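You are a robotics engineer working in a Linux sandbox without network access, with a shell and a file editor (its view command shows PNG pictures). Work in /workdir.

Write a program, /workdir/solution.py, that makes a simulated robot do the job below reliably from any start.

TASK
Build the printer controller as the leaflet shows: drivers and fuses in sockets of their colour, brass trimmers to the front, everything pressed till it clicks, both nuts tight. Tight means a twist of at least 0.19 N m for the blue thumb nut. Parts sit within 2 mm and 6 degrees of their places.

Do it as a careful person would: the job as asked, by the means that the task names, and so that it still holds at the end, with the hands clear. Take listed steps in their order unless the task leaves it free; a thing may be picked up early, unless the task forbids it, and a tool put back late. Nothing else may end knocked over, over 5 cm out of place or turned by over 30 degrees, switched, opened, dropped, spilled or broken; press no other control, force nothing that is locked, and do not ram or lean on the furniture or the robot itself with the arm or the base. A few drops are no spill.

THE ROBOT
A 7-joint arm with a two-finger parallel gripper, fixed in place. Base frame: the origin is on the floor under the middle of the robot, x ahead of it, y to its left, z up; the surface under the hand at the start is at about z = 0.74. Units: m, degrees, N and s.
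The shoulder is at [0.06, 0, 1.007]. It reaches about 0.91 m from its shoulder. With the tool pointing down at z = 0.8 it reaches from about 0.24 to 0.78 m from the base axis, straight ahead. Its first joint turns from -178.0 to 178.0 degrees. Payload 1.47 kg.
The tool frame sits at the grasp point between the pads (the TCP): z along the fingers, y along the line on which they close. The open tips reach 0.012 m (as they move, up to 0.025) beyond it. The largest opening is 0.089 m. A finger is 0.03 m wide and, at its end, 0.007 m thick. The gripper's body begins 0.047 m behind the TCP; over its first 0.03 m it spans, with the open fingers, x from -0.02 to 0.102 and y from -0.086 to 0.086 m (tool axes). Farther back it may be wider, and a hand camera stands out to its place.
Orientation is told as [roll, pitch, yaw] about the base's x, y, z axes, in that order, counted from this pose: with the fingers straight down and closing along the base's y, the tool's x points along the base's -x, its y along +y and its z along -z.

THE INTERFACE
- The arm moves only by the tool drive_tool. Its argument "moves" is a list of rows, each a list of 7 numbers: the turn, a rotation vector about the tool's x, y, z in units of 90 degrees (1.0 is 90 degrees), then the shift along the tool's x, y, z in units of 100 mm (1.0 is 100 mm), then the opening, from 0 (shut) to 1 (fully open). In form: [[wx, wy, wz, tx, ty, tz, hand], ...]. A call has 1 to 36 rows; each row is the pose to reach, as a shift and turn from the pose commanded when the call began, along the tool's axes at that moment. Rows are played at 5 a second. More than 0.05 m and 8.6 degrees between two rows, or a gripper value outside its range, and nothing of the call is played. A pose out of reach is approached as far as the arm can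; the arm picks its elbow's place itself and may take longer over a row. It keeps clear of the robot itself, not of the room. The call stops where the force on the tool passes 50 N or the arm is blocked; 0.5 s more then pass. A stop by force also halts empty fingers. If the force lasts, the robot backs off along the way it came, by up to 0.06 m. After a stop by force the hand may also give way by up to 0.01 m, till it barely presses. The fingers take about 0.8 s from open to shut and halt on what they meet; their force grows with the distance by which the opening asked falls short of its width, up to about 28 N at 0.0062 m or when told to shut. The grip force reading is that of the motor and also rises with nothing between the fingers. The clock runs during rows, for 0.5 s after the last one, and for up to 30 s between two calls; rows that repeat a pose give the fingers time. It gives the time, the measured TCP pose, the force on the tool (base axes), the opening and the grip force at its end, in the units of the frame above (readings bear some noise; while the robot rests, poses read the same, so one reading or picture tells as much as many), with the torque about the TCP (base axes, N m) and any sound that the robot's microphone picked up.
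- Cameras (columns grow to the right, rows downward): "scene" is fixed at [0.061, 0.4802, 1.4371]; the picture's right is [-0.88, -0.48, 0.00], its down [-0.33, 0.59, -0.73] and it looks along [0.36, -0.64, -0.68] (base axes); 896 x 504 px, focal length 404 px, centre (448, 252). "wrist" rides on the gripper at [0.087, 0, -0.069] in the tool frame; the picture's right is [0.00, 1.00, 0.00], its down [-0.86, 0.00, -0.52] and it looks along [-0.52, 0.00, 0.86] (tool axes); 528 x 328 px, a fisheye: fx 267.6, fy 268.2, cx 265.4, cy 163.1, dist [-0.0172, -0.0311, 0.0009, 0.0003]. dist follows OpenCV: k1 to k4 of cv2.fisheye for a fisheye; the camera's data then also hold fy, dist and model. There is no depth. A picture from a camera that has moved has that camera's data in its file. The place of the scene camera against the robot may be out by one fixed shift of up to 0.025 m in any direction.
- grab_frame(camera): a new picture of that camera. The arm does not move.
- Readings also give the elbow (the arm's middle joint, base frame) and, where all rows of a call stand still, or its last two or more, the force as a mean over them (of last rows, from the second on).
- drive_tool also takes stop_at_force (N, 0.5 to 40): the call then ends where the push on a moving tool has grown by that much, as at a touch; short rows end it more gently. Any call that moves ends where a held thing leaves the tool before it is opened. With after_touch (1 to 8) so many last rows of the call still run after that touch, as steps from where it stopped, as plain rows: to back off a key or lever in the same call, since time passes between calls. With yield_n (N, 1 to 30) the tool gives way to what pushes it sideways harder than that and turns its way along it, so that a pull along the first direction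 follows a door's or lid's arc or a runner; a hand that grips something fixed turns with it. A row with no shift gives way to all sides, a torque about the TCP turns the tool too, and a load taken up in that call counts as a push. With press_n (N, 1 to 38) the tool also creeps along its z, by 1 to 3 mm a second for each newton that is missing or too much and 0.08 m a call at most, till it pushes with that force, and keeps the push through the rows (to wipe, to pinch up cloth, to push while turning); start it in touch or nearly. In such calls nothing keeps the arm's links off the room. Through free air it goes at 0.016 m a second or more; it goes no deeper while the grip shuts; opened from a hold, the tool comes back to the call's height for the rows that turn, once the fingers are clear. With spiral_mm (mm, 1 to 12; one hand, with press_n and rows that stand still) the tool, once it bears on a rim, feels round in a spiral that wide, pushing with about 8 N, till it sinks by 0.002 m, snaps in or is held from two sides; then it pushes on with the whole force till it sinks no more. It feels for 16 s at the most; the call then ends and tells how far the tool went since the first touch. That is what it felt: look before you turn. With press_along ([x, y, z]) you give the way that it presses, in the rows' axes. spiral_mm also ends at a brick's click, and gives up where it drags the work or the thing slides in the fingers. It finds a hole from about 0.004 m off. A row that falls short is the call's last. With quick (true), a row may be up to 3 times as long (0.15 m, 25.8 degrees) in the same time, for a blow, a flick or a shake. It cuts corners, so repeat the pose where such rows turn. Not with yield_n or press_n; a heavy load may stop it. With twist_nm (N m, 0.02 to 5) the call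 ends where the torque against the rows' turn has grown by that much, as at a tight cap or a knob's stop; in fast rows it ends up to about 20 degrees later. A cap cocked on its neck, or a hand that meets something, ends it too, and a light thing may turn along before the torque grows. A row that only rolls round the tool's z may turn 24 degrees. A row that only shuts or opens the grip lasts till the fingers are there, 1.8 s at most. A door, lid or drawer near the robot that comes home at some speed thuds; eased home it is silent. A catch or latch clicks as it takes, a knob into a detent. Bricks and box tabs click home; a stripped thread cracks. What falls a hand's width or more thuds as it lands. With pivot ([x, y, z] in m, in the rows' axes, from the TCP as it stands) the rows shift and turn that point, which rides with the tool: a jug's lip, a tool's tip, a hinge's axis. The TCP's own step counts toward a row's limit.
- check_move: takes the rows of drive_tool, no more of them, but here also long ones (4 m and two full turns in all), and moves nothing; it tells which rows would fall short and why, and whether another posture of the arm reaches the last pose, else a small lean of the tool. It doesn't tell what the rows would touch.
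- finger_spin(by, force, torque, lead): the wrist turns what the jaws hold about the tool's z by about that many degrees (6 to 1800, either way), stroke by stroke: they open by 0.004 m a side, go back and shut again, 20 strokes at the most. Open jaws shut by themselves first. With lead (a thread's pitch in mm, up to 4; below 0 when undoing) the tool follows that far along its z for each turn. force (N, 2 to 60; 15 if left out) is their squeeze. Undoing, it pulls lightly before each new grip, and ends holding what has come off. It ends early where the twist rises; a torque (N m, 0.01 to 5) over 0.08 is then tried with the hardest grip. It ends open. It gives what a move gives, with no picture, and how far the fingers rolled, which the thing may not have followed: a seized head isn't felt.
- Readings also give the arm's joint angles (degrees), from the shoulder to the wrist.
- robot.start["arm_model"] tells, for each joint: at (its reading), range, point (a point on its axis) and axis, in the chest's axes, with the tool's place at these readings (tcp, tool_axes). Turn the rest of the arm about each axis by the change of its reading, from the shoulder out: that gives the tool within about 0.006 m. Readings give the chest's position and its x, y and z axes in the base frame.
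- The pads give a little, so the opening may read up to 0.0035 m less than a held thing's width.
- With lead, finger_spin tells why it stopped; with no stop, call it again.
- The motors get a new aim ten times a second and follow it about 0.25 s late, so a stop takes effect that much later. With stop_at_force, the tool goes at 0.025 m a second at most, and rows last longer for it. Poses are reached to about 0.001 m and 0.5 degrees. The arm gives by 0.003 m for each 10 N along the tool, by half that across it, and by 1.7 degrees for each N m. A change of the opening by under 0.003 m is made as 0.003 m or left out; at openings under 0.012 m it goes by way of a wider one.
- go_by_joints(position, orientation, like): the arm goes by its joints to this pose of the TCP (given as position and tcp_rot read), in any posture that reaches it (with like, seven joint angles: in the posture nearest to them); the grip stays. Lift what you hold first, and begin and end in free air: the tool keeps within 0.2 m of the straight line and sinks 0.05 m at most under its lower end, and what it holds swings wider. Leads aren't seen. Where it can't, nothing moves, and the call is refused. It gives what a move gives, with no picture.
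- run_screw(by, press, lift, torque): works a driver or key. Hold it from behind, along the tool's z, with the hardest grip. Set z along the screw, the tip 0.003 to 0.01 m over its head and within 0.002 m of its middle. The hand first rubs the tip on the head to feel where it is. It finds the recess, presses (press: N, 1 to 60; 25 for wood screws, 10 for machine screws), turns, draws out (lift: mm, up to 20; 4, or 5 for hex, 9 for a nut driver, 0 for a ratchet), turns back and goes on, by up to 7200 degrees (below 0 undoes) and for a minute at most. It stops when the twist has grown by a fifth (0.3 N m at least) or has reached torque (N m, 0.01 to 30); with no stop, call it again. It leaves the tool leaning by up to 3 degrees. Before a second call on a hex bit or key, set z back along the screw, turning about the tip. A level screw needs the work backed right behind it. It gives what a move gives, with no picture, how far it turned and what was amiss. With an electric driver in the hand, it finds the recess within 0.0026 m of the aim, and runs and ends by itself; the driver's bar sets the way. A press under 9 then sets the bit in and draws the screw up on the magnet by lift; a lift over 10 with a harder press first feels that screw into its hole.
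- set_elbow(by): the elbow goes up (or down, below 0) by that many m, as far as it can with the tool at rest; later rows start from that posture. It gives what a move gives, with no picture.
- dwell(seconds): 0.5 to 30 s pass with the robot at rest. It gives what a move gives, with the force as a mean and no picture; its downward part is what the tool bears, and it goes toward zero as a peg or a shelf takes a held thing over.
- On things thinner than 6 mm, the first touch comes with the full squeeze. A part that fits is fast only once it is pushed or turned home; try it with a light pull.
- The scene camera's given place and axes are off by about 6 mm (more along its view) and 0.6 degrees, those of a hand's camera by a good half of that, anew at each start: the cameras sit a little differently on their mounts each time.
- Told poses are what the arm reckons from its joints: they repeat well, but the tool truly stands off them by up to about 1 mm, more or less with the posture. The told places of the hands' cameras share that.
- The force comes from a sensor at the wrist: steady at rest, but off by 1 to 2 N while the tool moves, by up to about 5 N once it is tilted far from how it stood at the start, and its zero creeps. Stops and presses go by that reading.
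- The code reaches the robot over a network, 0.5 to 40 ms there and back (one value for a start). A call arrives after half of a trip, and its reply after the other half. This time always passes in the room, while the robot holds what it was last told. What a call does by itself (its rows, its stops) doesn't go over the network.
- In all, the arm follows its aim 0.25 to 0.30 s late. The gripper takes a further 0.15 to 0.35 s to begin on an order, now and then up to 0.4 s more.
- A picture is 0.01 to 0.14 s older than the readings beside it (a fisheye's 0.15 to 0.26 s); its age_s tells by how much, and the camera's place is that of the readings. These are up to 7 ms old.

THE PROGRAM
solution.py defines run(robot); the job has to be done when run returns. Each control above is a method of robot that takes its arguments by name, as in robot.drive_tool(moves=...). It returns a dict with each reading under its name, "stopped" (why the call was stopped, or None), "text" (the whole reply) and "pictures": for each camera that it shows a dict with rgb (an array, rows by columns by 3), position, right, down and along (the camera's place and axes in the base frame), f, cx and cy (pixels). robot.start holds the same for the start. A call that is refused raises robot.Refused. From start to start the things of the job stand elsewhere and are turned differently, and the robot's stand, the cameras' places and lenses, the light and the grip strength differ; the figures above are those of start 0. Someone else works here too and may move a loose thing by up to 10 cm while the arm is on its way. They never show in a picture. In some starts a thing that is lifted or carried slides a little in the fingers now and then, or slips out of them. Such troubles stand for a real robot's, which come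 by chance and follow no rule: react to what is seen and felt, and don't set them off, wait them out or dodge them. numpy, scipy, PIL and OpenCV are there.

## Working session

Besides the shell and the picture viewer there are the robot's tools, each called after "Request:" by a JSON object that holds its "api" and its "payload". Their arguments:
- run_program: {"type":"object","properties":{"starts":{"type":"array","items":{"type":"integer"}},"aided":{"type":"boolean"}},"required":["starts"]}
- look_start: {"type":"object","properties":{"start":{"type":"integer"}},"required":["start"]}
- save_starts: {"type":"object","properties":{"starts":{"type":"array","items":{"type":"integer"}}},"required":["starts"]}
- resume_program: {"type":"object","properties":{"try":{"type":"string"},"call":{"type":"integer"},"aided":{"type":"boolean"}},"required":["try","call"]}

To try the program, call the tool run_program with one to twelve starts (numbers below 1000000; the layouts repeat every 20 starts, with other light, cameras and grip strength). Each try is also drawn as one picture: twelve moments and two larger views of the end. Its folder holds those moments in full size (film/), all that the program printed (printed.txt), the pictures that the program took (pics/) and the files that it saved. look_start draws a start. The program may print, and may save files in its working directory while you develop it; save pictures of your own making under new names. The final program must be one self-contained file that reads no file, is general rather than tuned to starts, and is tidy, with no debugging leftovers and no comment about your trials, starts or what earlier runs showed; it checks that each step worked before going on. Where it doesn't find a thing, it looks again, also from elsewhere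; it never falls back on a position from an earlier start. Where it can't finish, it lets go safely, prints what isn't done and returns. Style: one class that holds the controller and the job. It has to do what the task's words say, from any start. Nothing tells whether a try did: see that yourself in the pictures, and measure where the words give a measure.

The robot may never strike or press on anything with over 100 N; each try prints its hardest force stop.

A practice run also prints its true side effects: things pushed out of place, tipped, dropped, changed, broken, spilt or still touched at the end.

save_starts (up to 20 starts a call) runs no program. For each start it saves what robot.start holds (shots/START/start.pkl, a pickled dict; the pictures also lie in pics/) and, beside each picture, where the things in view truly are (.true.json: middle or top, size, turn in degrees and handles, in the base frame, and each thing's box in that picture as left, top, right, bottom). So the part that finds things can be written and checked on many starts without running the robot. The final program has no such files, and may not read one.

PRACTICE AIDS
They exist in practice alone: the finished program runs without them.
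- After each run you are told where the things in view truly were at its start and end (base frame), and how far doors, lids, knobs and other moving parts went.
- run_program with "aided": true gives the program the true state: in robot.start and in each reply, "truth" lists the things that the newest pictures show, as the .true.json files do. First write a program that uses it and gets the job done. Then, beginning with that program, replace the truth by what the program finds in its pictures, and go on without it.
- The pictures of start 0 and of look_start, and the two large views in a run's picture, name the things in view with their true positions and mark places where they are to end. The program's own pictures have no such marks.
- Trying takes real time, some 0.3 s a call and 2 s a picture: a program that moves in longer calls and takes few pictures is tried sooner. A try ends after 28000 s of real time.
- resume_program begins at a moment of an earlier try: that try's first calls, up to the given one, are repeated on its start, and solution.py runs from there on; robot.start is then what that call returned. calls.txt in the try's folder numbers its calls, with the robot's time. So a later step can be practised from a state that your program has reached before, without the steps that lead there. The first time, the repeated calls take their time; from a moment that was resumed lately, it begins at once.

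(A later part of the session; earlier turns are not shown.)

```bash
cd /workdir && cat x1.py && wc -l src/*.py && grep -n "variant\|plumb" src/*.py
```

```text
def run(robot):
    def body(b):
        b.travel(hand_pose((0.45, -0.2, 0.95), 0))
        real = b.base; b.loose *= 0; b.fixed *= 0; b.holder *= 0; b.table += 0.1
        for bx, by, yaw in ((0.423, -0.025, 0), (0.473, 0.075, 0), (0.387, 0.352, 45), (0.352, 0.458, 45)):
          b.base = shift(bx, by, 0.74) @ turn(Z, yaw - 90)
          for fx in (-37.5, 37.5):
            for at, side in (((0.1, -0.1), 80), ((0.12, 0.12), -80), ((-0.02, -0.1), -80), ((-0.12, -0.1), 80)):
                b.held = None
                b.mend_posture(always=False)
                p = apply(b.base, (*at, 0.13))
                try:
                    b.travel(hand_pose(p, bearing(p) + side, 60))
                except Trouble: log('skip'); continue
                b.held = Record(part=FUSES[0], pose=np.eye(4), width=0)
                goal = hand_pose(apply(b.base, (fx * MM, -0.042, 0.047)), yaw + 180, -30)
                high = shift(0, 0, 0.09)
                onward = (shift(0, 0, 0.017) @ goal, shift(-12 * MM * (Z + unit(goal[:3, 3] * (1, 1, 0)))) @ goal)
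                aside = apply(turn(Z, yaw), (-0.042, 0, 0)); n = b.robot.n
                try: b.travel(*(high @ shift(s * aside) @ goal for s in (1, 0.5, 0)), onward=onward)
                except Trouble: print('TRAVEL FAILED')
                print(bx, by, fx, at, b.variant, b.robot.n - n, np.round(b.joints), 'every' in b.robot.check_move(moves=b.rows(onward))['text'])
    dev_run(robot, resume=('039_start173', 0), body=body, limit=2000)
   131 src/a_geom.py
   245 src/b_fit.py
   165 src/c_parts.py
   249 src/d_arm.py
   348 src/e_find.py
   905 src/f_class.py
   133 src/z_dev.py
  2176 total
src/d_arm.py:101:def blend_stances(start, end, via, plumb):
src/d_arm.py:102:    """Stances from one to another that pass over the points via; if plumb, without leaning on the way."""
src/d_arm.py:110:    if plumb:
src/f_class.py:134:        for plumb, points, end in itertools.product([True, False] if leaning else [False], [via, []][:1 + bool(via)], ends):
src/f_class.py:135:            stances = blend_stances(start, end, points, plumb)
src/f_class.py:141:                self.variant = plumb, len(points)
```

Request:
{"api": "resume_program", "payload": {"try": "039_start173", "call": 137, "aided": true}}

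```text
start 173: the program ran to its end; ended at 710 s after 267 calls; force stops 0; side effects: none; picture: runs/044_start173/film.png
truly, at the start (base frame, m): controller cover middle [0.557, 0.045, 0.756], turned -94.0 degrees; controller board middle [0.325, 0.064, 0.757], turned -88.0 degrees; red stepper driver middle [0.326, -0.09, 0.746], turned -123.0 degrees; green stepper driver middle [0.31, -0.135, 0.746], turned 65.0 degrees; purple stepper driver middle [0.316, -0.322, 0.746], turned -97.0 degrees; white stepper driver middle [0.251, -0.044, 0.746], turned -93.0 degrees; blue stepper driver middle [0.269, -0.141, 0.746], turned -88.0 degrees; small heat sink middle [0.235, -0.262, 0.746], turned -14.0 degrees; small heat sink middle [0.302, -0.231, 0.746], turned 85.0 degrees; small heat sink middle [0.504, -0.274, 0.746], turned 90.0 degrees; small heat sink middle [0.25, -0.2, 0.746], turned -81.0 degrees; small heat sink middle [0.268, -0.081, 0.746], turned 48.0 degrees; radio module middle [0.594, -0.204, 0.747], turned -19.0 degrees; red fuse middle [0.535, 0.197, 0.743], turned 127.0 degrees; yellow fuse middle [0.244, 0.16, 0.743], turned 37.0 degrees; green terminal block middle [0.248, 0.062, 0.745], turned -107.0 degrees
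truly, at the end (base frame, m): controller cover middle [0.557, 0.045, 0.756], turned -94.0 degrees; controller board middle [0.325, 0.064, 0.757], turned -88.0 degrees; red stepper driver middle [0.326, -0.09, 0.746], turned -123.0 degrees; green stepper driver middle [0.31, -0.135, 0.746], turned 65.0 degrees; purple stepper driver middle [0.316, -0.322, 0.746], turned -97.0 degrees; white stepper driver middle [0.251, -0.044, 0.746], turned -93.0 degrees; blue stepper driver middle [0.269, -0.141, 0.746], turned -88.0 degrees; small heat sink middle [0.235, -0.262, 0.746], turned -14.0 degrees; small heat sink middle [0.302, -0.231, 0.746], turned 85.0 degrees; small heat sink middle [0.504, -0.274, 0.746], turned 90.0 degrees; small heat sink middle [0.25, -0.2, 0.746], turned -81.0 degrees; small heat sink middle [0.268, -0.081, 0.746], turned 48.0 degrees; radio module middle [0.594, -0.204, 0.747], turned -19.0 degrees; red fuse middle [0.535, 0.197, 0.743], turned 127.0 degrees; yellow fuse middle [0.244, 0.16, 0.743], turned 37.0 degrees; green terminal block middle [0.248, 0.062, 0.745], turned -107.0 degrees
 28.  -96.  -71.  178.  -85.   70. -152.] True
0.423 -0.025 37.5 (0.12, 0.12) (True, 1) 5 [  24.  -89.  -68.  179.  -81.   62. -154.] True
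0.423 -0.025 37.5 (-0.02, -0.1) (True, 0) 5 [  22.  -85.  -66.  179.  -78.   57. -155.] True
0.423 -0.025 37.5 (-0.12, -0.1) (True, 0) 3 [  23.  -88.  -68.  179.  -80.   61. -154.] True
0.473 0.075 -37.5 (0.1, -0.1) (True, 0) 3 [  13.  -30.    6.  172.  -34.   12. -130.] True
0.473 0.075 -37.5 (0.12, 0.12) (True, 1) 4 [-96.  66. 116. 165. -90.  65. -98.] True
0.473 0.075 -37.5 (-0.02, -0.1) (True, 0) 3 [  28.  -30.  -13.  169.  -54.   18. -116.] True
0.473 0.075 -37.5 (-0.12, -0.1) (True, 0) 2 [  50.  -34.  -36.  167.  -70.   28. -106.] True
0.473 0.075 37.5 (0.1, -0.1) (True, 0) 3 [  44.  -48.  -50.  171.  -76.   34. -121.] True
0.473 0.075 37.5 (0.12, 0.12) (True, 1) 4 [  24.  -38.  -29.  173.  -58.   18. -132.] True
0.473 0.075 37.5 (-0.02, -0.1) (True, 0) 3 [  17.  -36.  -21.  174.  -49.   14. -138.] True
0.473 0.075 37.5 (-0.12, -0.1) (True, 0) 2 [  38.  -43.  -44.  172.  -72.   28. -123.] True
0.387 0.352 -37.5 (0.1, -0.1) (True, 0) 3 [  96.  -23.  -50.  158.  -70.   18. -117.] True
0.387 0.352 -37.5 (0.12, 0.12) (True, 1) 4 [  59.  -17.  -12.  162.  -42.    6. -138.] True
0.387 0.352 -37.5 (-0.02, -0.1) (True, 0) 4 [  57.  -17.  -10.  162.  -42.    6. -137.] True
0.387 0.352 -37.5 (-0.12, -0.1) (True, 0) 3 [  89.  -21.  -44.  159.  -67.   15. -120.] True
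0.387 0.352 37.5 (0.1, -0.1) (True, 0) 3 [ 42. -18.   3. 166.  14.   3. 166.] True
0.387 0.352 37.5 (0.12, 0.12) (True, 1) 3 [-133.   18.  174.  166.   -1.    3.  176.] False
0.387 0.352 37.5 (-0.02, -0.1) (True, 0) 3 [ 40. -17.   8. 165.  28.   3. 156.] True
0.387 0.352 37.5 (-0.12, -0.1) (True, 0) 3 [  96.  -33.  -66.  158.  -76.   21. -129.] True
0.352 0.458 -37.5 (0.1, -0.1) (True, 0) 3 [  57.   -3.    5.  146.  -48.   11. -118.] True
0.352 0.458 -37.5 (0.12, 0.12) (True, 1) 4 [  29.   -4.   33.  147.  -42.   10. -122.] True
0.352 0.458 -37.5 (-0.02, -0.1) (True, 0) 3 [-25.  53.  98. 142. -93.  58. -97.] True
0.352 0.458 -37.5 (-0.12, -0.1) (True, 0) 2 [  64.   -3.   -2.  146.  -48.   11. -118.] True
0.352 0.458 37.5 (0.1, -0.1) (True, 0) 3 [  85.   -7.  -35.  151.  -49.    8. -129.] True
0.352 0.458 37.5 (0.12, 0.12) (True, 1) 4 [  47.   -6.    4.  153.  -36.    4. -139.] True
0.352 0.458 37.5 (-0.02, -0.1) (True, 0) 3 [  20.   -8.   35.  154.  -15.    3. -155.] True
0.352 0.458 37.5 (-0.12, -0.1) (True, 0) 2 [  47.   -6.    4.  153.  -35.    4. -140.] True
```

```bash
cd /workdir && cat runs/044_start173/printed.txt | head -40; sed -n 60,249p src/d_arm.py
```

```text
0.423 -0.025 -37.5 (0.1, -0.1) (True, 0) 7 [  13.  -48.  -26.  181.  -47.   20. -148.] True
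0.423 -0.025 -37.5 (0.12, 0.12) (True, 1) 4 [  39.  -82.  -58.  181.  -80.   60. -132.] True
0.423 -0.025 -37.5 (-0.02, -0.1) (True, 0) 4 [  41.  -85.  -60.  181.  -82.   63. -132.] True
0.423 -0.025 -37.5 (-0.12, -0.1) (True, 0) 3 [  43.  -89.  -62.  181.  -84.   68. -131.] True
0.423 -0.025 37.5 (0.1, -0.1) (True, 0) 4 [  28.  -96.  -71.  178.  -85.   70. -152.] True
0.423 -0.025 37.5 (0.12, 0.12) (True, 1) 5 [  24.  -89.  -68.  179.  -81.   62. -154.] True
0.423 -0.025 37.5 (-0.02, -0.1) (True, 0) 5 [  22.  -85.  -66.  179.  -78.   57. -155.] True
0.423 -0.025 37.5 (-0.12, -0.1) (True, 0) 3 [  23.  -88.  -68.  179.  -80.   61. -154.] True
0.473 0.075 -37.5 (0.1, -0.1) (True, 0) 3 [  13.  -30.    6.  172.  -34.   12. -130.] True
0.473 0.075 -37.5 (0.12, 0.12) (True, 1) 4 [-96.  66. 116. 165. -90.  65. -98.] True
0.473 0.075 -37.5 (-0.02, -0.1) (True, 0) 3 [  28.  -30.  -13.  169.  -54.   18. -116.] True
0.473 0.075 -37.5 (-0.12, -0.1) (True, 0) 2 [  50.  -34.  -36.  167.  -70.   28. -106.] True
0.473 0.075 37.5 (0.1, -0.1) (True, 0) 3 [  44.  -48.  -50.  171.  -76.   34. -121.] True
0.473 0.075 37.5 (0.12, 0.12) (True, 1) 4 [  24.  -38.  -29.  173.  -58.   18. -132.] True
0.473 0.075 37.5 (-0.02, -0.1) (True, 0) 3 [  17.  -36.  -21.  174.  -49.   14. -138.] True
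0.473 0.075 37.5 (-0.12, -0.1) (True, 0) 2 [  38.  -43.  -44.  172.  -72.   28. -123.] True
0.387 0.352 -37.5 (0.1, -0.1) (True, 0) 3 [  96.  -23.  -50.  158.  -70.   18. -117.] True
0.387 0.352 -37.5 (0.12, 0.12) (True, 1) 4 [  59.  -17.  -12.  162.  -42.    6. -138.] True
0.387 0.352 -37.5 (-0.02, -0.1) (True, 0) 4 [  57.  -17.  -10.  162.  -42.    6. -137.] True
0.387 0.352 -37.5 (-0.12, -0.1) (True, 0) 3 [  89.  -21.  -44.  159.  -67.   15. -120.] True
0.387 0.352 37.5 (0.1, -0.1) (True, 0) 3 [ 42. -18.   3. 166.  14.   3. 166.] True
0.387 0.352 37.5 (0.12, 0.12) (True, 1) 3 [-133.   18.  174.  166.   -1.    3.  176.] False
0.387 0.352 37.5 (-0.02, -0.1) (True, 0) 3 [ 40. -17.   8. 165.  28.   3. 156.] True
0.387 0.352 37.5 (-0.12, -0.1) (True, 0) 3 [  96.  -33.  -66.  158.  -76.   21. -129.] True
0.352 0.458 -37.5 (0.1, -0.1) (True, 0) 3 [  57.   -3.    5.  146.  -48.   11. -118.] True
0.352 0.458 -37.5 (0.12, 0.12) (True, 1) 4 [  29.   -4.   33.  147.  -42.   10. -122.] True
0.352 0.458 -37.5 (-0.02, -0.1) (True, 0) 3 [-25.  53.  98. 142. -93.  58. -97.] True
0.352 0.458 -37.5 (-0.12, -0.1) (True, 0) 2 [  64.   -3.   -2.  146.  -48.   11. -118.] True
0.352 0.458 37.5 (0.1, -0.1) (True, 0) 3 [  85.   -7.  -35.  151.  -49.    8. -129.] True
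0.352 0.458 37.5 (0.12, 0.12) (True, 1) 4 [  47.   -6.    4.  153.  -36.    4. -139.] True
0.352 0.458 37.5 (-0.02, -0.1) (True, 0) 3 [  20.   -8.   35.  154.  -15.    3. -155.] True
0.352 0.458 37.5 (-0.12, -0.1) (True, 0) 2 [  47.   -6.    4.  153.  -35.    4. -140.] True
def bearing(point):
    return heading(point - SHOULDER)


def to_stance(T, roll_near=0):
    """A pose as bearing, reach, height, roll of the wrist and lean: blending these keeps off the wrist's stop."""
    at, across = T[:3, 3], np.cross(-Z, T[:3, 2])
    lean = across / (np.linalg.norm(across) + 1e-12) * np.degrees(np.arctan2(np.linalg.norm(across), -T[2, 2]))
    roll = heading((turn(-lean, 1) @ T)[:3, 0]) - bearing(at)
    lean = apply(turn(Z, -bearing(at)), lean)
    return np.r_[bearing(at), np.hypot(*(at - SHOULDER)[:2]), at[2], roll_near + wrap(roll - roll_near), lean[:2]]


def from_stance(stance):
    angle, reach, height, roll, *lean = stance
    return shift(SHOULDER) @ turn(Z, angle) @ shift(reach, 0, height) @ turn((*lean, 0), 1) @ hand_pose((0, 0, 0), roll)


def roll_of(T):
    return abs(to_stance(T)[3])


def overstretch(T):
    """How far the wrist would be beyond the arm's comfortable reach."""
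    x, y, z = apply(inv(T), SHOULDER + SHOULDER_HEIGHT * Z)
    return max(np.hypot(np.hypot(x, y) - 0.076, z + 0.247) - 0.63, 0)


def way_round(start, end, base):
    """Points by way of which a load is carried past the assembly rather than over it."""
    corners = [[apply(base, (x, y, 0)) for y in (-0.065, 0.065)] for x in (-0.16, 0.16)]
    ways = [[]] + [way for pair in corners for way in (pair, pair[::-1], pair[:1], pair[1:])]

    def cost(way):
        points = apply(inv(base), [start, *way, end])[:, :2]
        over = np.all(np.abs(np.linspace(points[:-1], points[1:], 40)) < (0.13, 0.045), axis=2).mean(0)
        return np.linalg.norm(np.diff(points, axis=0), axis=1) @ (1 + 12 * over)

    return min(ways, key=cost)


def blend_stances(start, end, via, plumb):
    """Stances from one to another that pass over the points via; if plumb, without leaning on the way."""
    points = np.array([from_stance(start)[:3, 3], *via, from_stance(end)[:3, 3]])
    way = np.r_[0, np.cumsum(np.linalg.norm(np.diff(points[:, :2], axis=0), axis=1) + 1e-6)]
    count = 2 + int(min(max(way[-1] / 0.04, np.max(np.abs(end - start) / (6, 0.04, 0.04, 20, 20, 20))), 28))
    shares = np.union1d(np.linspace(0, 1, count), way / way[-1])
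    stances = start + np.outer(shares, end - start)
    for column, values in enumerate(np.array([to_stance(shift(point) @ DOWN)[:2] for point in points]).T):
        stances[:, column] = np.interp(shares, way / way[-1], values)
    if plumb:
        stances[:, 4:] = np.maximum(1 - np.c_[shares, 1 - shares] / (0.2, 0.35), 0) @ np.array([start[4:], end[4:]])
    return stances


def subdivide(poses, metres, degrees):
    """The poses after the first, with enough between them that no step is longer than given."""
    steps = []
    for A, B in zip(poses, poses[1:]):
        length, angle = apart(A, B)
        n = int(max(length / metres, angle / degrees)) + 1
        steps += [nudge(A, twist_between(A, B) * k / n) for k in range(1, n + 1)]
    return steps


class Trouble(Exception):
    """A step that did not work out."""


def hidden_by_hand(view, margin):
    """The pixels that show the fingers or the lens's dark corners."""
    mask = np.uint8(np.linalg.norm(pixel_grid(view.size) - view.centre, axis=2) > view.focal[0] * 0.97)
    for box in hand_boxes(view.gap)[:8]:
        outline = cv2.convexHull(np.round(project(view, apply(view.tool, corners_of(*box)))).astype(np.int32))
        cv2.fillConvexPoly(mask, outline, 1)
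    return grow(mask, margin)


# ---------------------------------------------------------------- ways to take hold

SLANT = 60


def upright(T):
    return T[2, 2] > 0.85


def footing(part, T):
    """The level frame under the middle of a part, along its most level edges, and the part's size in it."""
    F = turn(Z, heading(T[:3, np.argmin(np.abs(T[2, :3]))]))
    points = apply(inv(F) @ T, part.model.points)
    low, high = points.min(0), points.max(0)
    return F @ shift(*(low + high)[:2] / 2, low[2]), high - low


def laid_flat(part, T, supports):
    """T made exact, if it is nearly a pose in which the part rests flat at one of these heights; else None."""
    up = T[:3, :3] @ np.round(T[2, :3])
    flat = nudge(T @ shift(part.middle), np.r_[0, 0, 0, np.cross(up, Z)]) @ shift(-part.middle)
    sink = min(footing(part, flat)[0][2, 3] - np.array(supports), key=abs)
    return shift(0, 0, -sink) @ flat if np.abs(T[2, :3]).max() > 0.994 and abs(sink) < 6 * MM else None


def bite(flank, tip):
    """The share of a flank, given by its corners in the tool's frame, that a pad bears on."""
    x, _, z = np.linspace(*np.linspace(flank[:2], flank[2:], 6).transpose(1, 0, 2), 6).T
    return np.clip(np.minimum(tip - z, 15 * MM - np.abs(x)) / (1.5 * MM), 0, 1).mean()


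def grip_frames(part, T, any_way):
    """Frames in the part's middle with y along a way to close on it, and how far (degrees) that is off its edges."""
    up = np.argmax(np.abs(T[2, :3]))
    F = T @ pose(part.middle, np.roll(np.eye(3), -up - 1, axis=1) * np.sign([T[2, up], 1, T[2, up]]))
    if not any_way:
        return [(F @ turn(Z, side), 0) for side in range(0, 360, min(90, part.period))]
    frames = [F] if F[2, 2] > 0.999 else [F, level(F, F[2, 3])]
    return [(S @ turn(Z, side), abs((side + 45) % 90 - 45)) for S in frames for side in range(0, 360, 15)]


def same_grip(a, b):
    """Whether the fingertips come down on the same places."""
    tips = [apply(grip.tool, (0, 0, 25 * MM)) for grip in (a, b)]
    parallel = abs(a.tool[:3, 1] @ b.tool[:3, 1]) > 0.98
    return parallel and np.linalg.norm(np.subtract(*tips)) < 5 * MM and abs(a.gap - b.gap) < MM


def top_grips(part, T, floor, any_way):
    """Grips from above, raised where floor (the height of what is under points) is in the hand's way.
    Only the plain ones, centred and straight, leave room to fit the part."""
    for F, skew in grip_frames(part, T, any_way):
        points = apply(inv(F) @ T, part.model.points)
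        foot = points[:, 2].min()
        if part is BOARD:
            points = points[points[:, 2] > foot + part.tips]
        left, right = points[:, 1].min(), points[:, 1].max()
        width, tip = right - left, tip_reach(right - left)
        flanks = [np.clip(points[np.abs(points[:, 1] - y) < MM], -15 * MM, 15 * MM) for y in (left, right)]
        stagger = max(flank[:, 0].min() for flank in flanks) - min(flank[:, 0].max() for flank in flanks)
        flanks = [apply(F, corners_of(flank.min(0), flank.max(0))[[0, 1, 4, 5]]) for flank in flanks]
        leans = (0,) if part.large else (0, -12, 12, -24, 24, 36, 48)
        for offset, lean, play in itertools.product((0, -4, 4, -8, 8, -12, 12), leans, (10, 5) * int(width < 70 * MM)):
            fingertips = offset * MM, (left + right) / 2, foot + part.tips * upright(T)
            tool = F @ hand_pose(fingertips, 0, lean) @ shift(0, 0, -tip)
            hand = apply(tool, fingers_closing(round(width, 3), play))
            raised = max(np.max(floor(hand) - hand[:, 2]) + 0.8 * MM, 0)
            tool = shift(0, 0, raised) @ tool
            share = min(bite(apply(inv(tool), flank), tip) for flank in flanks)
            cost = max(200 / (share + 0.01) ** 2 - 500, 0) + 10 * skew + 50 * max(stagger, 0) / MM
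            yield Record(tool=tool, width=width, gap=width + play * MM, slanted=False, square=not any_way,
                         plain=part.large or not any_way and lean == 0 and raised < 2 * MM and abs(offset) < 5,
                         cost=cost + 8 * abs(offset) + 6 * abs(lean) + 15 * (10 - play))


def slanted_grips(part, T):
    """Grips on a lying part from which a quarter turn of the hand brings its top up, or nearer to that."""
    F, size = footing(part, T)
    for side in range(0, 360, 90):
        ahead = F @ turn(Z, side)
        length, width = size[:2] if side % 180 == 0 else size[1::-1]
        if ahead[:3, 0] @ T[:3, 2] < -0.9 or T[2, 2] < -0.9:
            corner = (length / 2 - min(part.shank, length + 1.5 * MM), 0, 0.6 * MM)
            tool = ahead @ hand_pose(corner, 0, SLANT) @ shift(15 * MM, 0, -tip_reach(width))
            yield Record(tool=tool, width=width, gap=width + 10 * MM, slanted=True, plain=False, square=True,
                         cost=100 * (length - min(size[:2])) / MM * (T[2, 2] < -0.9))


def shoves(part, T, floor):
    """Ways to push a part along with the shut fingertips, as low as floor lets them pass."""
    points, middle = apply(T, part.model.points), apply(T, part.middle)
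    foot, top = points[:, 2].min(), points[:, 2].max()
    for angle, (side, lead, offset), length in itertools.product(
            range(0, 360, 15), ((90, 7, 0), (90, 7, -10), (90, 7, 10), (0, 15, 0)), (0.025, 0.045)):
        ahead, across = turn(Z, angle)[:3, :2].T
        behind = np.max((middle - points) @ ahead) + (lead + 2) * MM
        start = np.r_[middle[:2], foot + tip_reach(0)] - behind * ahead + offset * MM * across
        way = np.outer(np.linspace(0, length, 12), ahead)[:, None]
        hand = apply(hand_pose(start, angle + side), hand_points(0)[0]) + way
        raised = max(np.max(floor(hand) - hand[..., 2]), 0) + MM
        blocked = np.mean(floor(points + way) > np.maximum(points[:, 2], foot + 2 * MM))
        if top - foot - raised > 2.5 * MM:
            for flip in (0, 180):
                yield Record(tool=hand_pose(start + raised * Z, angle + side + flip), by=length * ahead,
                             cost=2e4 * blocked + 500 * raised / (top - foot) + 15 * abs(offset) + 10 * lead)


def sits_in(part, T, seat):
    """Whether a part at T has entered its seat."""
    points = apply(T, part.model.points)
    return any(np.all(np.abs(points - apply(seat @ turn(Z, yaw), part.model.points)) < np.array([1.6, 1.6, 3]) * MM)
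               for yaw in range(0, 360, part.period))
```

```bash
cd /workdir && sed -n 1,330p src/f_class.py
```

```text
class ControllerBuilder:
    """The arm's controller and the job."""

    def __init__(self, robot):
        self.robot, self.mishaps = robot, (Trouble, robot.Refused, np.linalg.LinAlgError, cv2.error)
        self.clicked = self.bumped = self.lost = False
        self.note(robot.start)
        self.aim, self.opening = self.tool, 1.0
        picture = robot.start["pictures"]["wrist"]
        axes = Rotation.from_matrix(np.c_[picture["right"], picture["down"], picture["along"]])
        self.mount = self.told_mount = inv(self.tool) @ pose(picture["position"], axes.as_matrix())
        self.table = 0.74
        self.base = self.bench = self.loose = self.usual = self.held = self.doubted = None
        self.fixed, self.holder = np.zeros((2, *BENCH_CELLS[::-1]), np.float32)
        self.untouched = np.ones(BENCH_CELLS[::-1], bool)
        self.views, self.portraits, self.spots, self.fitted = [], [], [], []
        self.bad_guesses, self.bad_grips, self.places, self.last_held = [], [], [], {}

    # ------------------------------------------------------------ moving

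    def note(self, reply):
        axes = Rotation.from_euler("xyz", reply["tcp_rot"], degrees=True).as_matrix() @ np.diag([-1, 1, -1])
        self.tool, self.gap = pose(reply["position"], axes), reply["finger_gap"]
        self.joints = reply["joint angles"]
        for sound in re.findall(r"\b(snap|click|pop)\b", reply["text"]):
            self.clicked = sound != "pop"
        return reply

    def rows(self, poses):
        rows, last = [], np.zeros(3)
        for T in poses:
            step = inv(self.aim) @ T
            short = Rotation.from_matrix(step[:3, :3]).as_rotvec(degrees=True)
            last = min(short, short - 360 * unit(short + 1e-9), key=lambda way: np.linalg.norm(way - last))
            rows.append([*map(float, last / 90), *map(float, step[:3, 3] * 10), self.opening])
        return rows

    def play(self, poses, **options):
        """One call along the poses; tells whether it ran to its end."""
        reply = self.note(self.robot.drive_tool(moves=self.rows(poses), **options))
        distance, angle = apart(self.tool, poses[-1])
        on_aim = not reply["stopped"] and "press_n" not in options and distance < 3 * MM and angle < 2
        self.aim = poses[-1] if on_aim else self.tool
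        self.bumped = "force" in (reply["stopped"] or "") or np.linalg.norm(reply["ft_force"]) > 15
        if self.held:
            self.last_held[self.held.part.name] = self.tool @ self.held.pose
            if self.gap < self.held.width / 2 or "left the tool" in reply["text"]:
                self.lost, self.held = True, None
                raise Trouble("it slipped out of the fingers")
            if options and "out of reach" in reply["text"] and not self.clicked:
                raise Trouble("the arm is at the end of its reach")
        return not reply["stopped"] and distance < 15 * MM and angle < 4

    def rest(self):
        self.note(self.robot.dwell(seconds=0.8))
        self.aim = self.tool

    def follow(self, goals, step=0.045):
        """Goes by way of some poses; tells whether it got there."""
        poses = subdivide([self.aim, *goals], step, 7.5)
        return all(self.play(poses[first:first + 22]) for first in range(0, len(poses), 22))

    def move(self, goal, step=0.01):
        if not self.follow([goal], step):
            raise Trouble("the arm stopped short")

    def settle(self, goal):
        """Goes to a pose nearby as exactly as the arm can."""
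        for _ in range(2):
            distance, angle = apart(self.tool, goal)
            if distance < 0.5 * MM and angle < 0.5:
                break
            self.move(goal)
            self.rest()

    def creep(self, goal, force, step):
        """Goes toward a pose till something is touched; tells how much higher the tool stays."""
        poses = subdivide([self.aim, goal], step, 2)
        all(self.play(poses[first:first + 36], stop_at_force=force) for first in range(0, len(poses), 36))
        return self.tool[2, 3] - goal[2, 3]

    def feel(self, goal):
        """Goes down to where a touch is due, at a pose or just under it."""
        if self.creep(shift(0, 0, -5 * MM) @ goal, 4, 1 * MM) < 1 * MM:
            raise Trouble("nothing was felt at its place")

    def press(self, force):
        """Pushes straight down, giving way to the sides."""
        self.play([self.aim] * 6, press_n=force, press_along=[*map(float, -self.aim[2, :3])], yield_n=2)

    def lift(self, by, step=0.01):
        self.move(shift(0, 0, by) @ self.aim, step)

    def set_gap(self, gap):
        self.opening = opening_for(gap)
        self.play([self.aim] * 3)

    def obstacles(self):
        return np.maximum.reduce([self.loose, self.fixed, self.holder])

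    def overlap(self, tool, gap, heights):
        """How much of the hand (cubic mm) would be inside things."""
        points, volumes = hand_points(round(gap, 3))
        points = apply(tool, points)
        return volumes[points[:, 2] - self.table < heights[cells_of(points, self.base)]].sum()

    def safe_heights(self, stances):
        """For each stance of a way, the least height of the TCP at which hand and load pass well over everything."""
        if self.loose is None:
            return self.table + TRAVEL
        gaps = {round(self.gap, 2), round(self.opening * FULL_GAP, 2)}
        points = np.concatenate([hand_points(gap)[0] for gap in gaps])
        if self.held:
            points = np.r_[points, apply(self.held.pose, self.held.part.model.points)]
        heights, needed = np.maximum(widened(self.obstacles(), 22 * MM), 18 * MM), []
        for T in map(from_stance, stances):
            there = apply(T, points)
            needed.append(np.max(heights[cells_of(there, self.base)] - there[:, 2] + T[2, 3]))
        return self.table + np.minimum(maximum_filter1d(needed, 5) + 20 * MM, TRAVEL + 0.04)

    def route(self, goal, onward=()):
        """A way to a pose that the arm can follow, and go on from through the poses onward: up, round the robot,
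        and down. None if there is none. A small load goes with the fingers down: what slips from slanting ones
        flies far."""
        start = to_stance(self.aim, -self.joints[6])
        ends = [to_stance(goal)]
        if abs(ends[0][3]) > 150:
            ends.insert(int(abs(ends[0][3] - start[3]) < 325), to_stance(goal, -ends[0][3]))
        laden = self.held and not self.held.part.large
        via = way_round(self.aim[:3, 3], goal[:3, 3], self.base) if laden else []
        leaning = laden and min(-self.aim[2, 2], -goal[2, 2]) < 0.99
        for plumb, points, end in itertools.product([True, False] if leaning else [False], [via, []][:1 + bool(via)], ends):
            stances = blend_stances(start, end, points, plumb)
            stances[:, 2] = np.maximum(stances[:, 2], self.safe_heights(stances))
            for stance in [*stances] * 2:
                stance[1] -= overstretch(from_stance(stance))
            poses = [*map(from_stance, stances), goal]
            if "every row is in reach" in self.robot.check_move(moves=self.rows([*poses, *onward]))["text"]:
                self.variant = plumb, len(points)
                return poses
        return None

    def swing(self, stance, wrist):
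        """Goes by the joints to a stance, with the elbow upright and about these wrist angles; tells if it could."""
        goal = from_stance(stance)
        log('mend', np.round(self.joints), wrist)
        try:
            self.note(self.robot.go_by_joints(position=goal[:3, 3].tolist(), orientation=angles_of(goal),
                                              like=[stance[0], -15, 0, 130, *wrist]))
        except self.robot.Refused:
            return False
        self.rest()
        return True

    def mend_posture(self, always=False):
        """Brings elbow and wrist, which wander off as the hand moves, back over the line from shoulder to hand."""
        if not always and abs(self.joints[2]) < 65 and abs(self.joints[4]) < 90:
            return
        angle, _, _, roll, *lean = to_stance(self.aim)
        clear = self.table + 0.22
        self.follow(self.route(from_stance((angle, 0.42, clear, roll, *lean))) or [self.aim])
        for most in (120, 90, 60, 30, 0):
            for _ in range(4):
                if self.tool[2, 3] < clear - 0.04:
                    self.follow([shift(0.04 * Z) @ self.aim])
            roll = np.clip(roll, -most, most)
            if self.swing((angle, 0.42, clear, roll, 0, 0), (0, 60, -roll)):
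                return
        raise Trouble("the arm is stuck at a joint's stop")

    def turn_forearm(self):
        """Rolls the camera round to the robot's side by the forearm, with the hand in line with it. Leaning toward
        the robot, the arm has more room like that than with the wrist at its stop."""
        angle, _, _, roll, *_ = to_stance(self.aim)
        place, side = (angle, 0.48, self.table + 0.2), np.copysign(1, -roll)
        self.move(from_stance((*place, roll, 0, -45)), 0.04)
        self.swing((*place, 180, 0, -45), (side * 135, -10, side * 45))
        log('forearm turned', np.round(self.joints))

    def travel(self, *goals, onward=()):
        """Goes to the first of these poses to which there is a route, in another posture if need be."""
        leaning_in = roll_of(goals[0]) > 140 and to_stance(goals[0])[5] < -20
        for attempt in range(3 if leaning_in else 2):
            if attempt == 2:
                self.turn_forearm()
            poses = next(filter(None, (self.route(goal, onward) for goal in goals)), None)
            if poses and self.follow(poses):
                return
            log('travel failed', poses is None)
            if poses and self.bumped:
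                raise Trouble("the hand met something on its way")
            self.mend_posture(always=True)
        raise Trouble("a pose is out of reach")

    def best_in_reach(self, options):
        """The cheapest of some options whose tool pose, and the one that is to follow it, the arm can get to."""
        options = [option for option in options if roll_of(option.tool) < 165 and not overstretch(option.tool)]
        for option in sorted(options, key=lambda option: option.cost + 20 * max(roll_of(option.tool) - 135, 0))[:60]:
            if all(self.route(T) for T in (option.tool, *getattr(option, "then", ()))):
                return option
        raise Trouble("no pose for it is in reach")

    # ------------------------------------------------------------ looking

    def look(self):
        self.rest()
        picture = self.robot.grab_frame(camera="wrist")["pictures"]["wrist"]
        view = Record(tool=self.tool, gap=self.gap, camera=self.tool @ self.mount, softness=0.85,
                      rgb=picture["rgb"].astype(np.float32) / 255, size=picture["rgb"].shape[1::-1],
                      focal=np.array([picture["f"], picture["fy"]]), centre=np.array([picture["cx"], picture["cy"]]),
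                      lens=np.r_[picture["dist"][::-1], 1])
        view.hidden = hidden_by_hand(view, 9 if self.mount is self.told_mount else 2)
        return view

    def unblocked(self, view, top):
        """The view without the pixels in which the assembly hides whatever is lower than top."""
        pixels, hidden = pixel_grid(view.size), view.hidden.copy()
        for z in np.arange(top - self.table, 58 * MM, 6 * MM):
            hidden |= self.fixed[cells_of(on_level(view, pixels, self.table + z), self.base)] > z
        return Record(**{**vars(view), "hidden": hidden})

    def sight_pose(self, point, distance, side, tilt):
        """The pose from which the camera sees a point a little above the picture's middle, clear of the fingers."""
        T = hand_pose((0, 0, 0), side, tilt)
        return shift(point - apply(T @ self.mount, unit(np.array([0, -0.1, 1])) * distance)) @ T

    def go_see(self, point, distance, sides, tilts):
        """Looks at a point from the first of these stances that is in reach, else from farther out."""
        outward = unit((point - SHOULDER) * (1, 1, 0))
        stances = itertools.product((0, 0.05, -0.05, 0.1), sides, tilts)
        options = [Record(tool=self.sight_pose(point + away * outward, distance, side, tilt), cost=1000 * rank)
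                   for rank, (away, side, tilt) in enumerate(stances)]
        self.opening = 1.0
        self.mend_posture()
        self.travel(self.best_in_reach(options).tool)
        return self.look()

    def close_views(self, point, distance, count=2):
        """Looks at a point from different sides, with the hand and the line of sight clear of things."""
        heights, views = widened(self.obstacles(), 8 * MM) + 10 * MM, []
        self.opening = 1.0
        for _ in range(count):
            self.mend_posture()
            options = []
            for side, tilt, farther in itertools.product(range(0, 360, 30), (0, 20, -15, 40), (0, 0.04, 0.09)):
                T = self.sight_pose(point, distance + farther, side, tilt)
                sight = np.linspace(point, (T @ self.mount)[:3, 3], 20)[2:]
                cost = 300 * np.sum(self.fixed[cells_of(sight, self.base)] > sight[:, 2] - self.table)
                cost += self.overlap(T, FULL_GAP, heights) + 6000 * farther + 5 * abs(tilt) + apart(T, self.tool)[1]
                for view in views:
                    cost += 9000 * max(unit(sight[-1] - point) @ unit(view.camera[:3, 3] - point) - 0.7, 0)
                options.append(Record(tool=T, cost=cost))
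            self.travel(self.best_in_reach(options).tool)
            views.append(self.look())
        return views

    # ------------------------------------------------------------ getting to know the bench

    def find_base(self):
        """The white cover stands out from afar; the dull base is then looked for in front of it."""
        own = bearing(self.tool[:3, 3])
        for angle in [own, *sorted(range(-90, 91, 30), key=lambda angle: abs(angle - own / 2))]:
            with contextlib.suppress(Trouble):
                point = SHOULDER + apply(turn(Z, angle), (0.5, 0, self.table))
                view = self.go_see(point, 0.45, [angle], [25, 10])
                score, T = find_large(view, COVER.model, shift(point) @ turn(Z, angle - 90), 0.45, 90)
                for ahead in (0.13, 0.22, 0) if score > 0.55 else ():
                    guess = level(T @ shift(0, -ahead, 0), self.table)
                    view = self.go_see(guess[:3, 3], 0.3, [bearing(guess[:3, 3])], [10, 25])
                    score, base = find_large(view, BASE, guess, 0.3, 30)
                    result = fit([view], BASE, base, (10, 10, 5, 0.1, 0.1, 5), (3, 2, 1))
                    if result and score > 0.45 and result.score > 0.35:
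                        return level(result.pose, self.table)
        raise Trouble("the base was not found")

    def calibrate(self, model, T):
        """Looks at a fixed thing from all round: tells its pose, and sets how the camera really sits on the hand."""
        stances = ((-135, 0, 0.23), (-90, 25, 0.2), (-45, 0, 0.23), (0, 10, 0.21), (45, 0, 0.23), (90, 25, 0.2),
                   (135, 0, 0.23))
        point = T[:3, 3]
        views = [self.go_see(point, distance, [bearing(point) + roll], [tilt]) for roll, tilt, distance in stances]
        self.mount, T = solve_mount(views, model, T, self.mount, self.told_mount)
        return T

    def survey(self):
        """Looks over the whole bench, and notes where things stand and how high."""
        back = heading(self.base[:3, 1])
        points = [(0.02 + x * way, y, 0) for y, way in ((0.14, 1), (0, -1), (-0.15, 1))
                  for x in (-0.3, -0.15, 0, 0.15, 0.3)]
        self.views = [self.go_see(point, 0.25, [back, back + 80, back - 80], [25, 12])
                      for point in apply(self.base, points)]
        self.usual = table_tone(self.views, self.base)
        for view in self.views:
            view.bare, view.pale = bare_table(view, self.usual), colourless(view, self.usual)
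        self.chart()
        if (T := find_holder(self.views, self.spots)) is not None:
            for view in self.views:
                view.bare |= grow(draw(view, HOLDER.model, T) > 0, 3) & ~view.pale.hidden
            self.chart()
            self.holder = solid_heights(HOLDER.model, T, self.base)
            self.spots += [spot_at(apply(T, (0, s * SLOT_Y * MM, 0)), area=0) for s in SIDES]
        self.untouched &= self.loose > 0

    def portray(self):
        """Keeps pictures of the assembly from all round, against which a part dropped on it will show."""
        point, back = apply(self.base, 0.02 * Z), heading(self.base[:3, 1])
        self.portraits = [self.go_see(point, 0.2, [back + roll], [tilt, 10])
                          for roll, tilt in ((-125, -5), (-45, -5), (0, 25), (45, -5), (125, -5))]

    def chart(self):
        """Draws the map of loose things from the survey's pictures, and lists the spots where small parts may be."""
        self.loose, bench = height_map(self.views, self.base)
        self.loose[widened(self.fixed, 4 * MM) > 0] = 0
        free = self.loose > 0
        for part in (BOARD, COVER):
            T = None if part in self.fitted else next(self.large_sightings(part), None)
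            if T is not None:
                free &= ~self.flatten(part, T, 0)
                self.loose = np.maximum(self.loose, widened(solid_heights(part.model, T, self.base), 4 * MM))
        card = leaflet_heights(self.views[:5], self.base)
        self.bench = bench & (card == 0)
        self.spots = spots_on(free & self.bench, self.base)
        self.loose[~bench] = 50 * MM
        self.loose[~grow(bench, 30)] = 130 * MM
        self.loose = np.maximum(self.loose, card)

    def flatten(self, part, T, height):
        """Lowers the map where a part is known to be, or to have been; tells those cells."""
```

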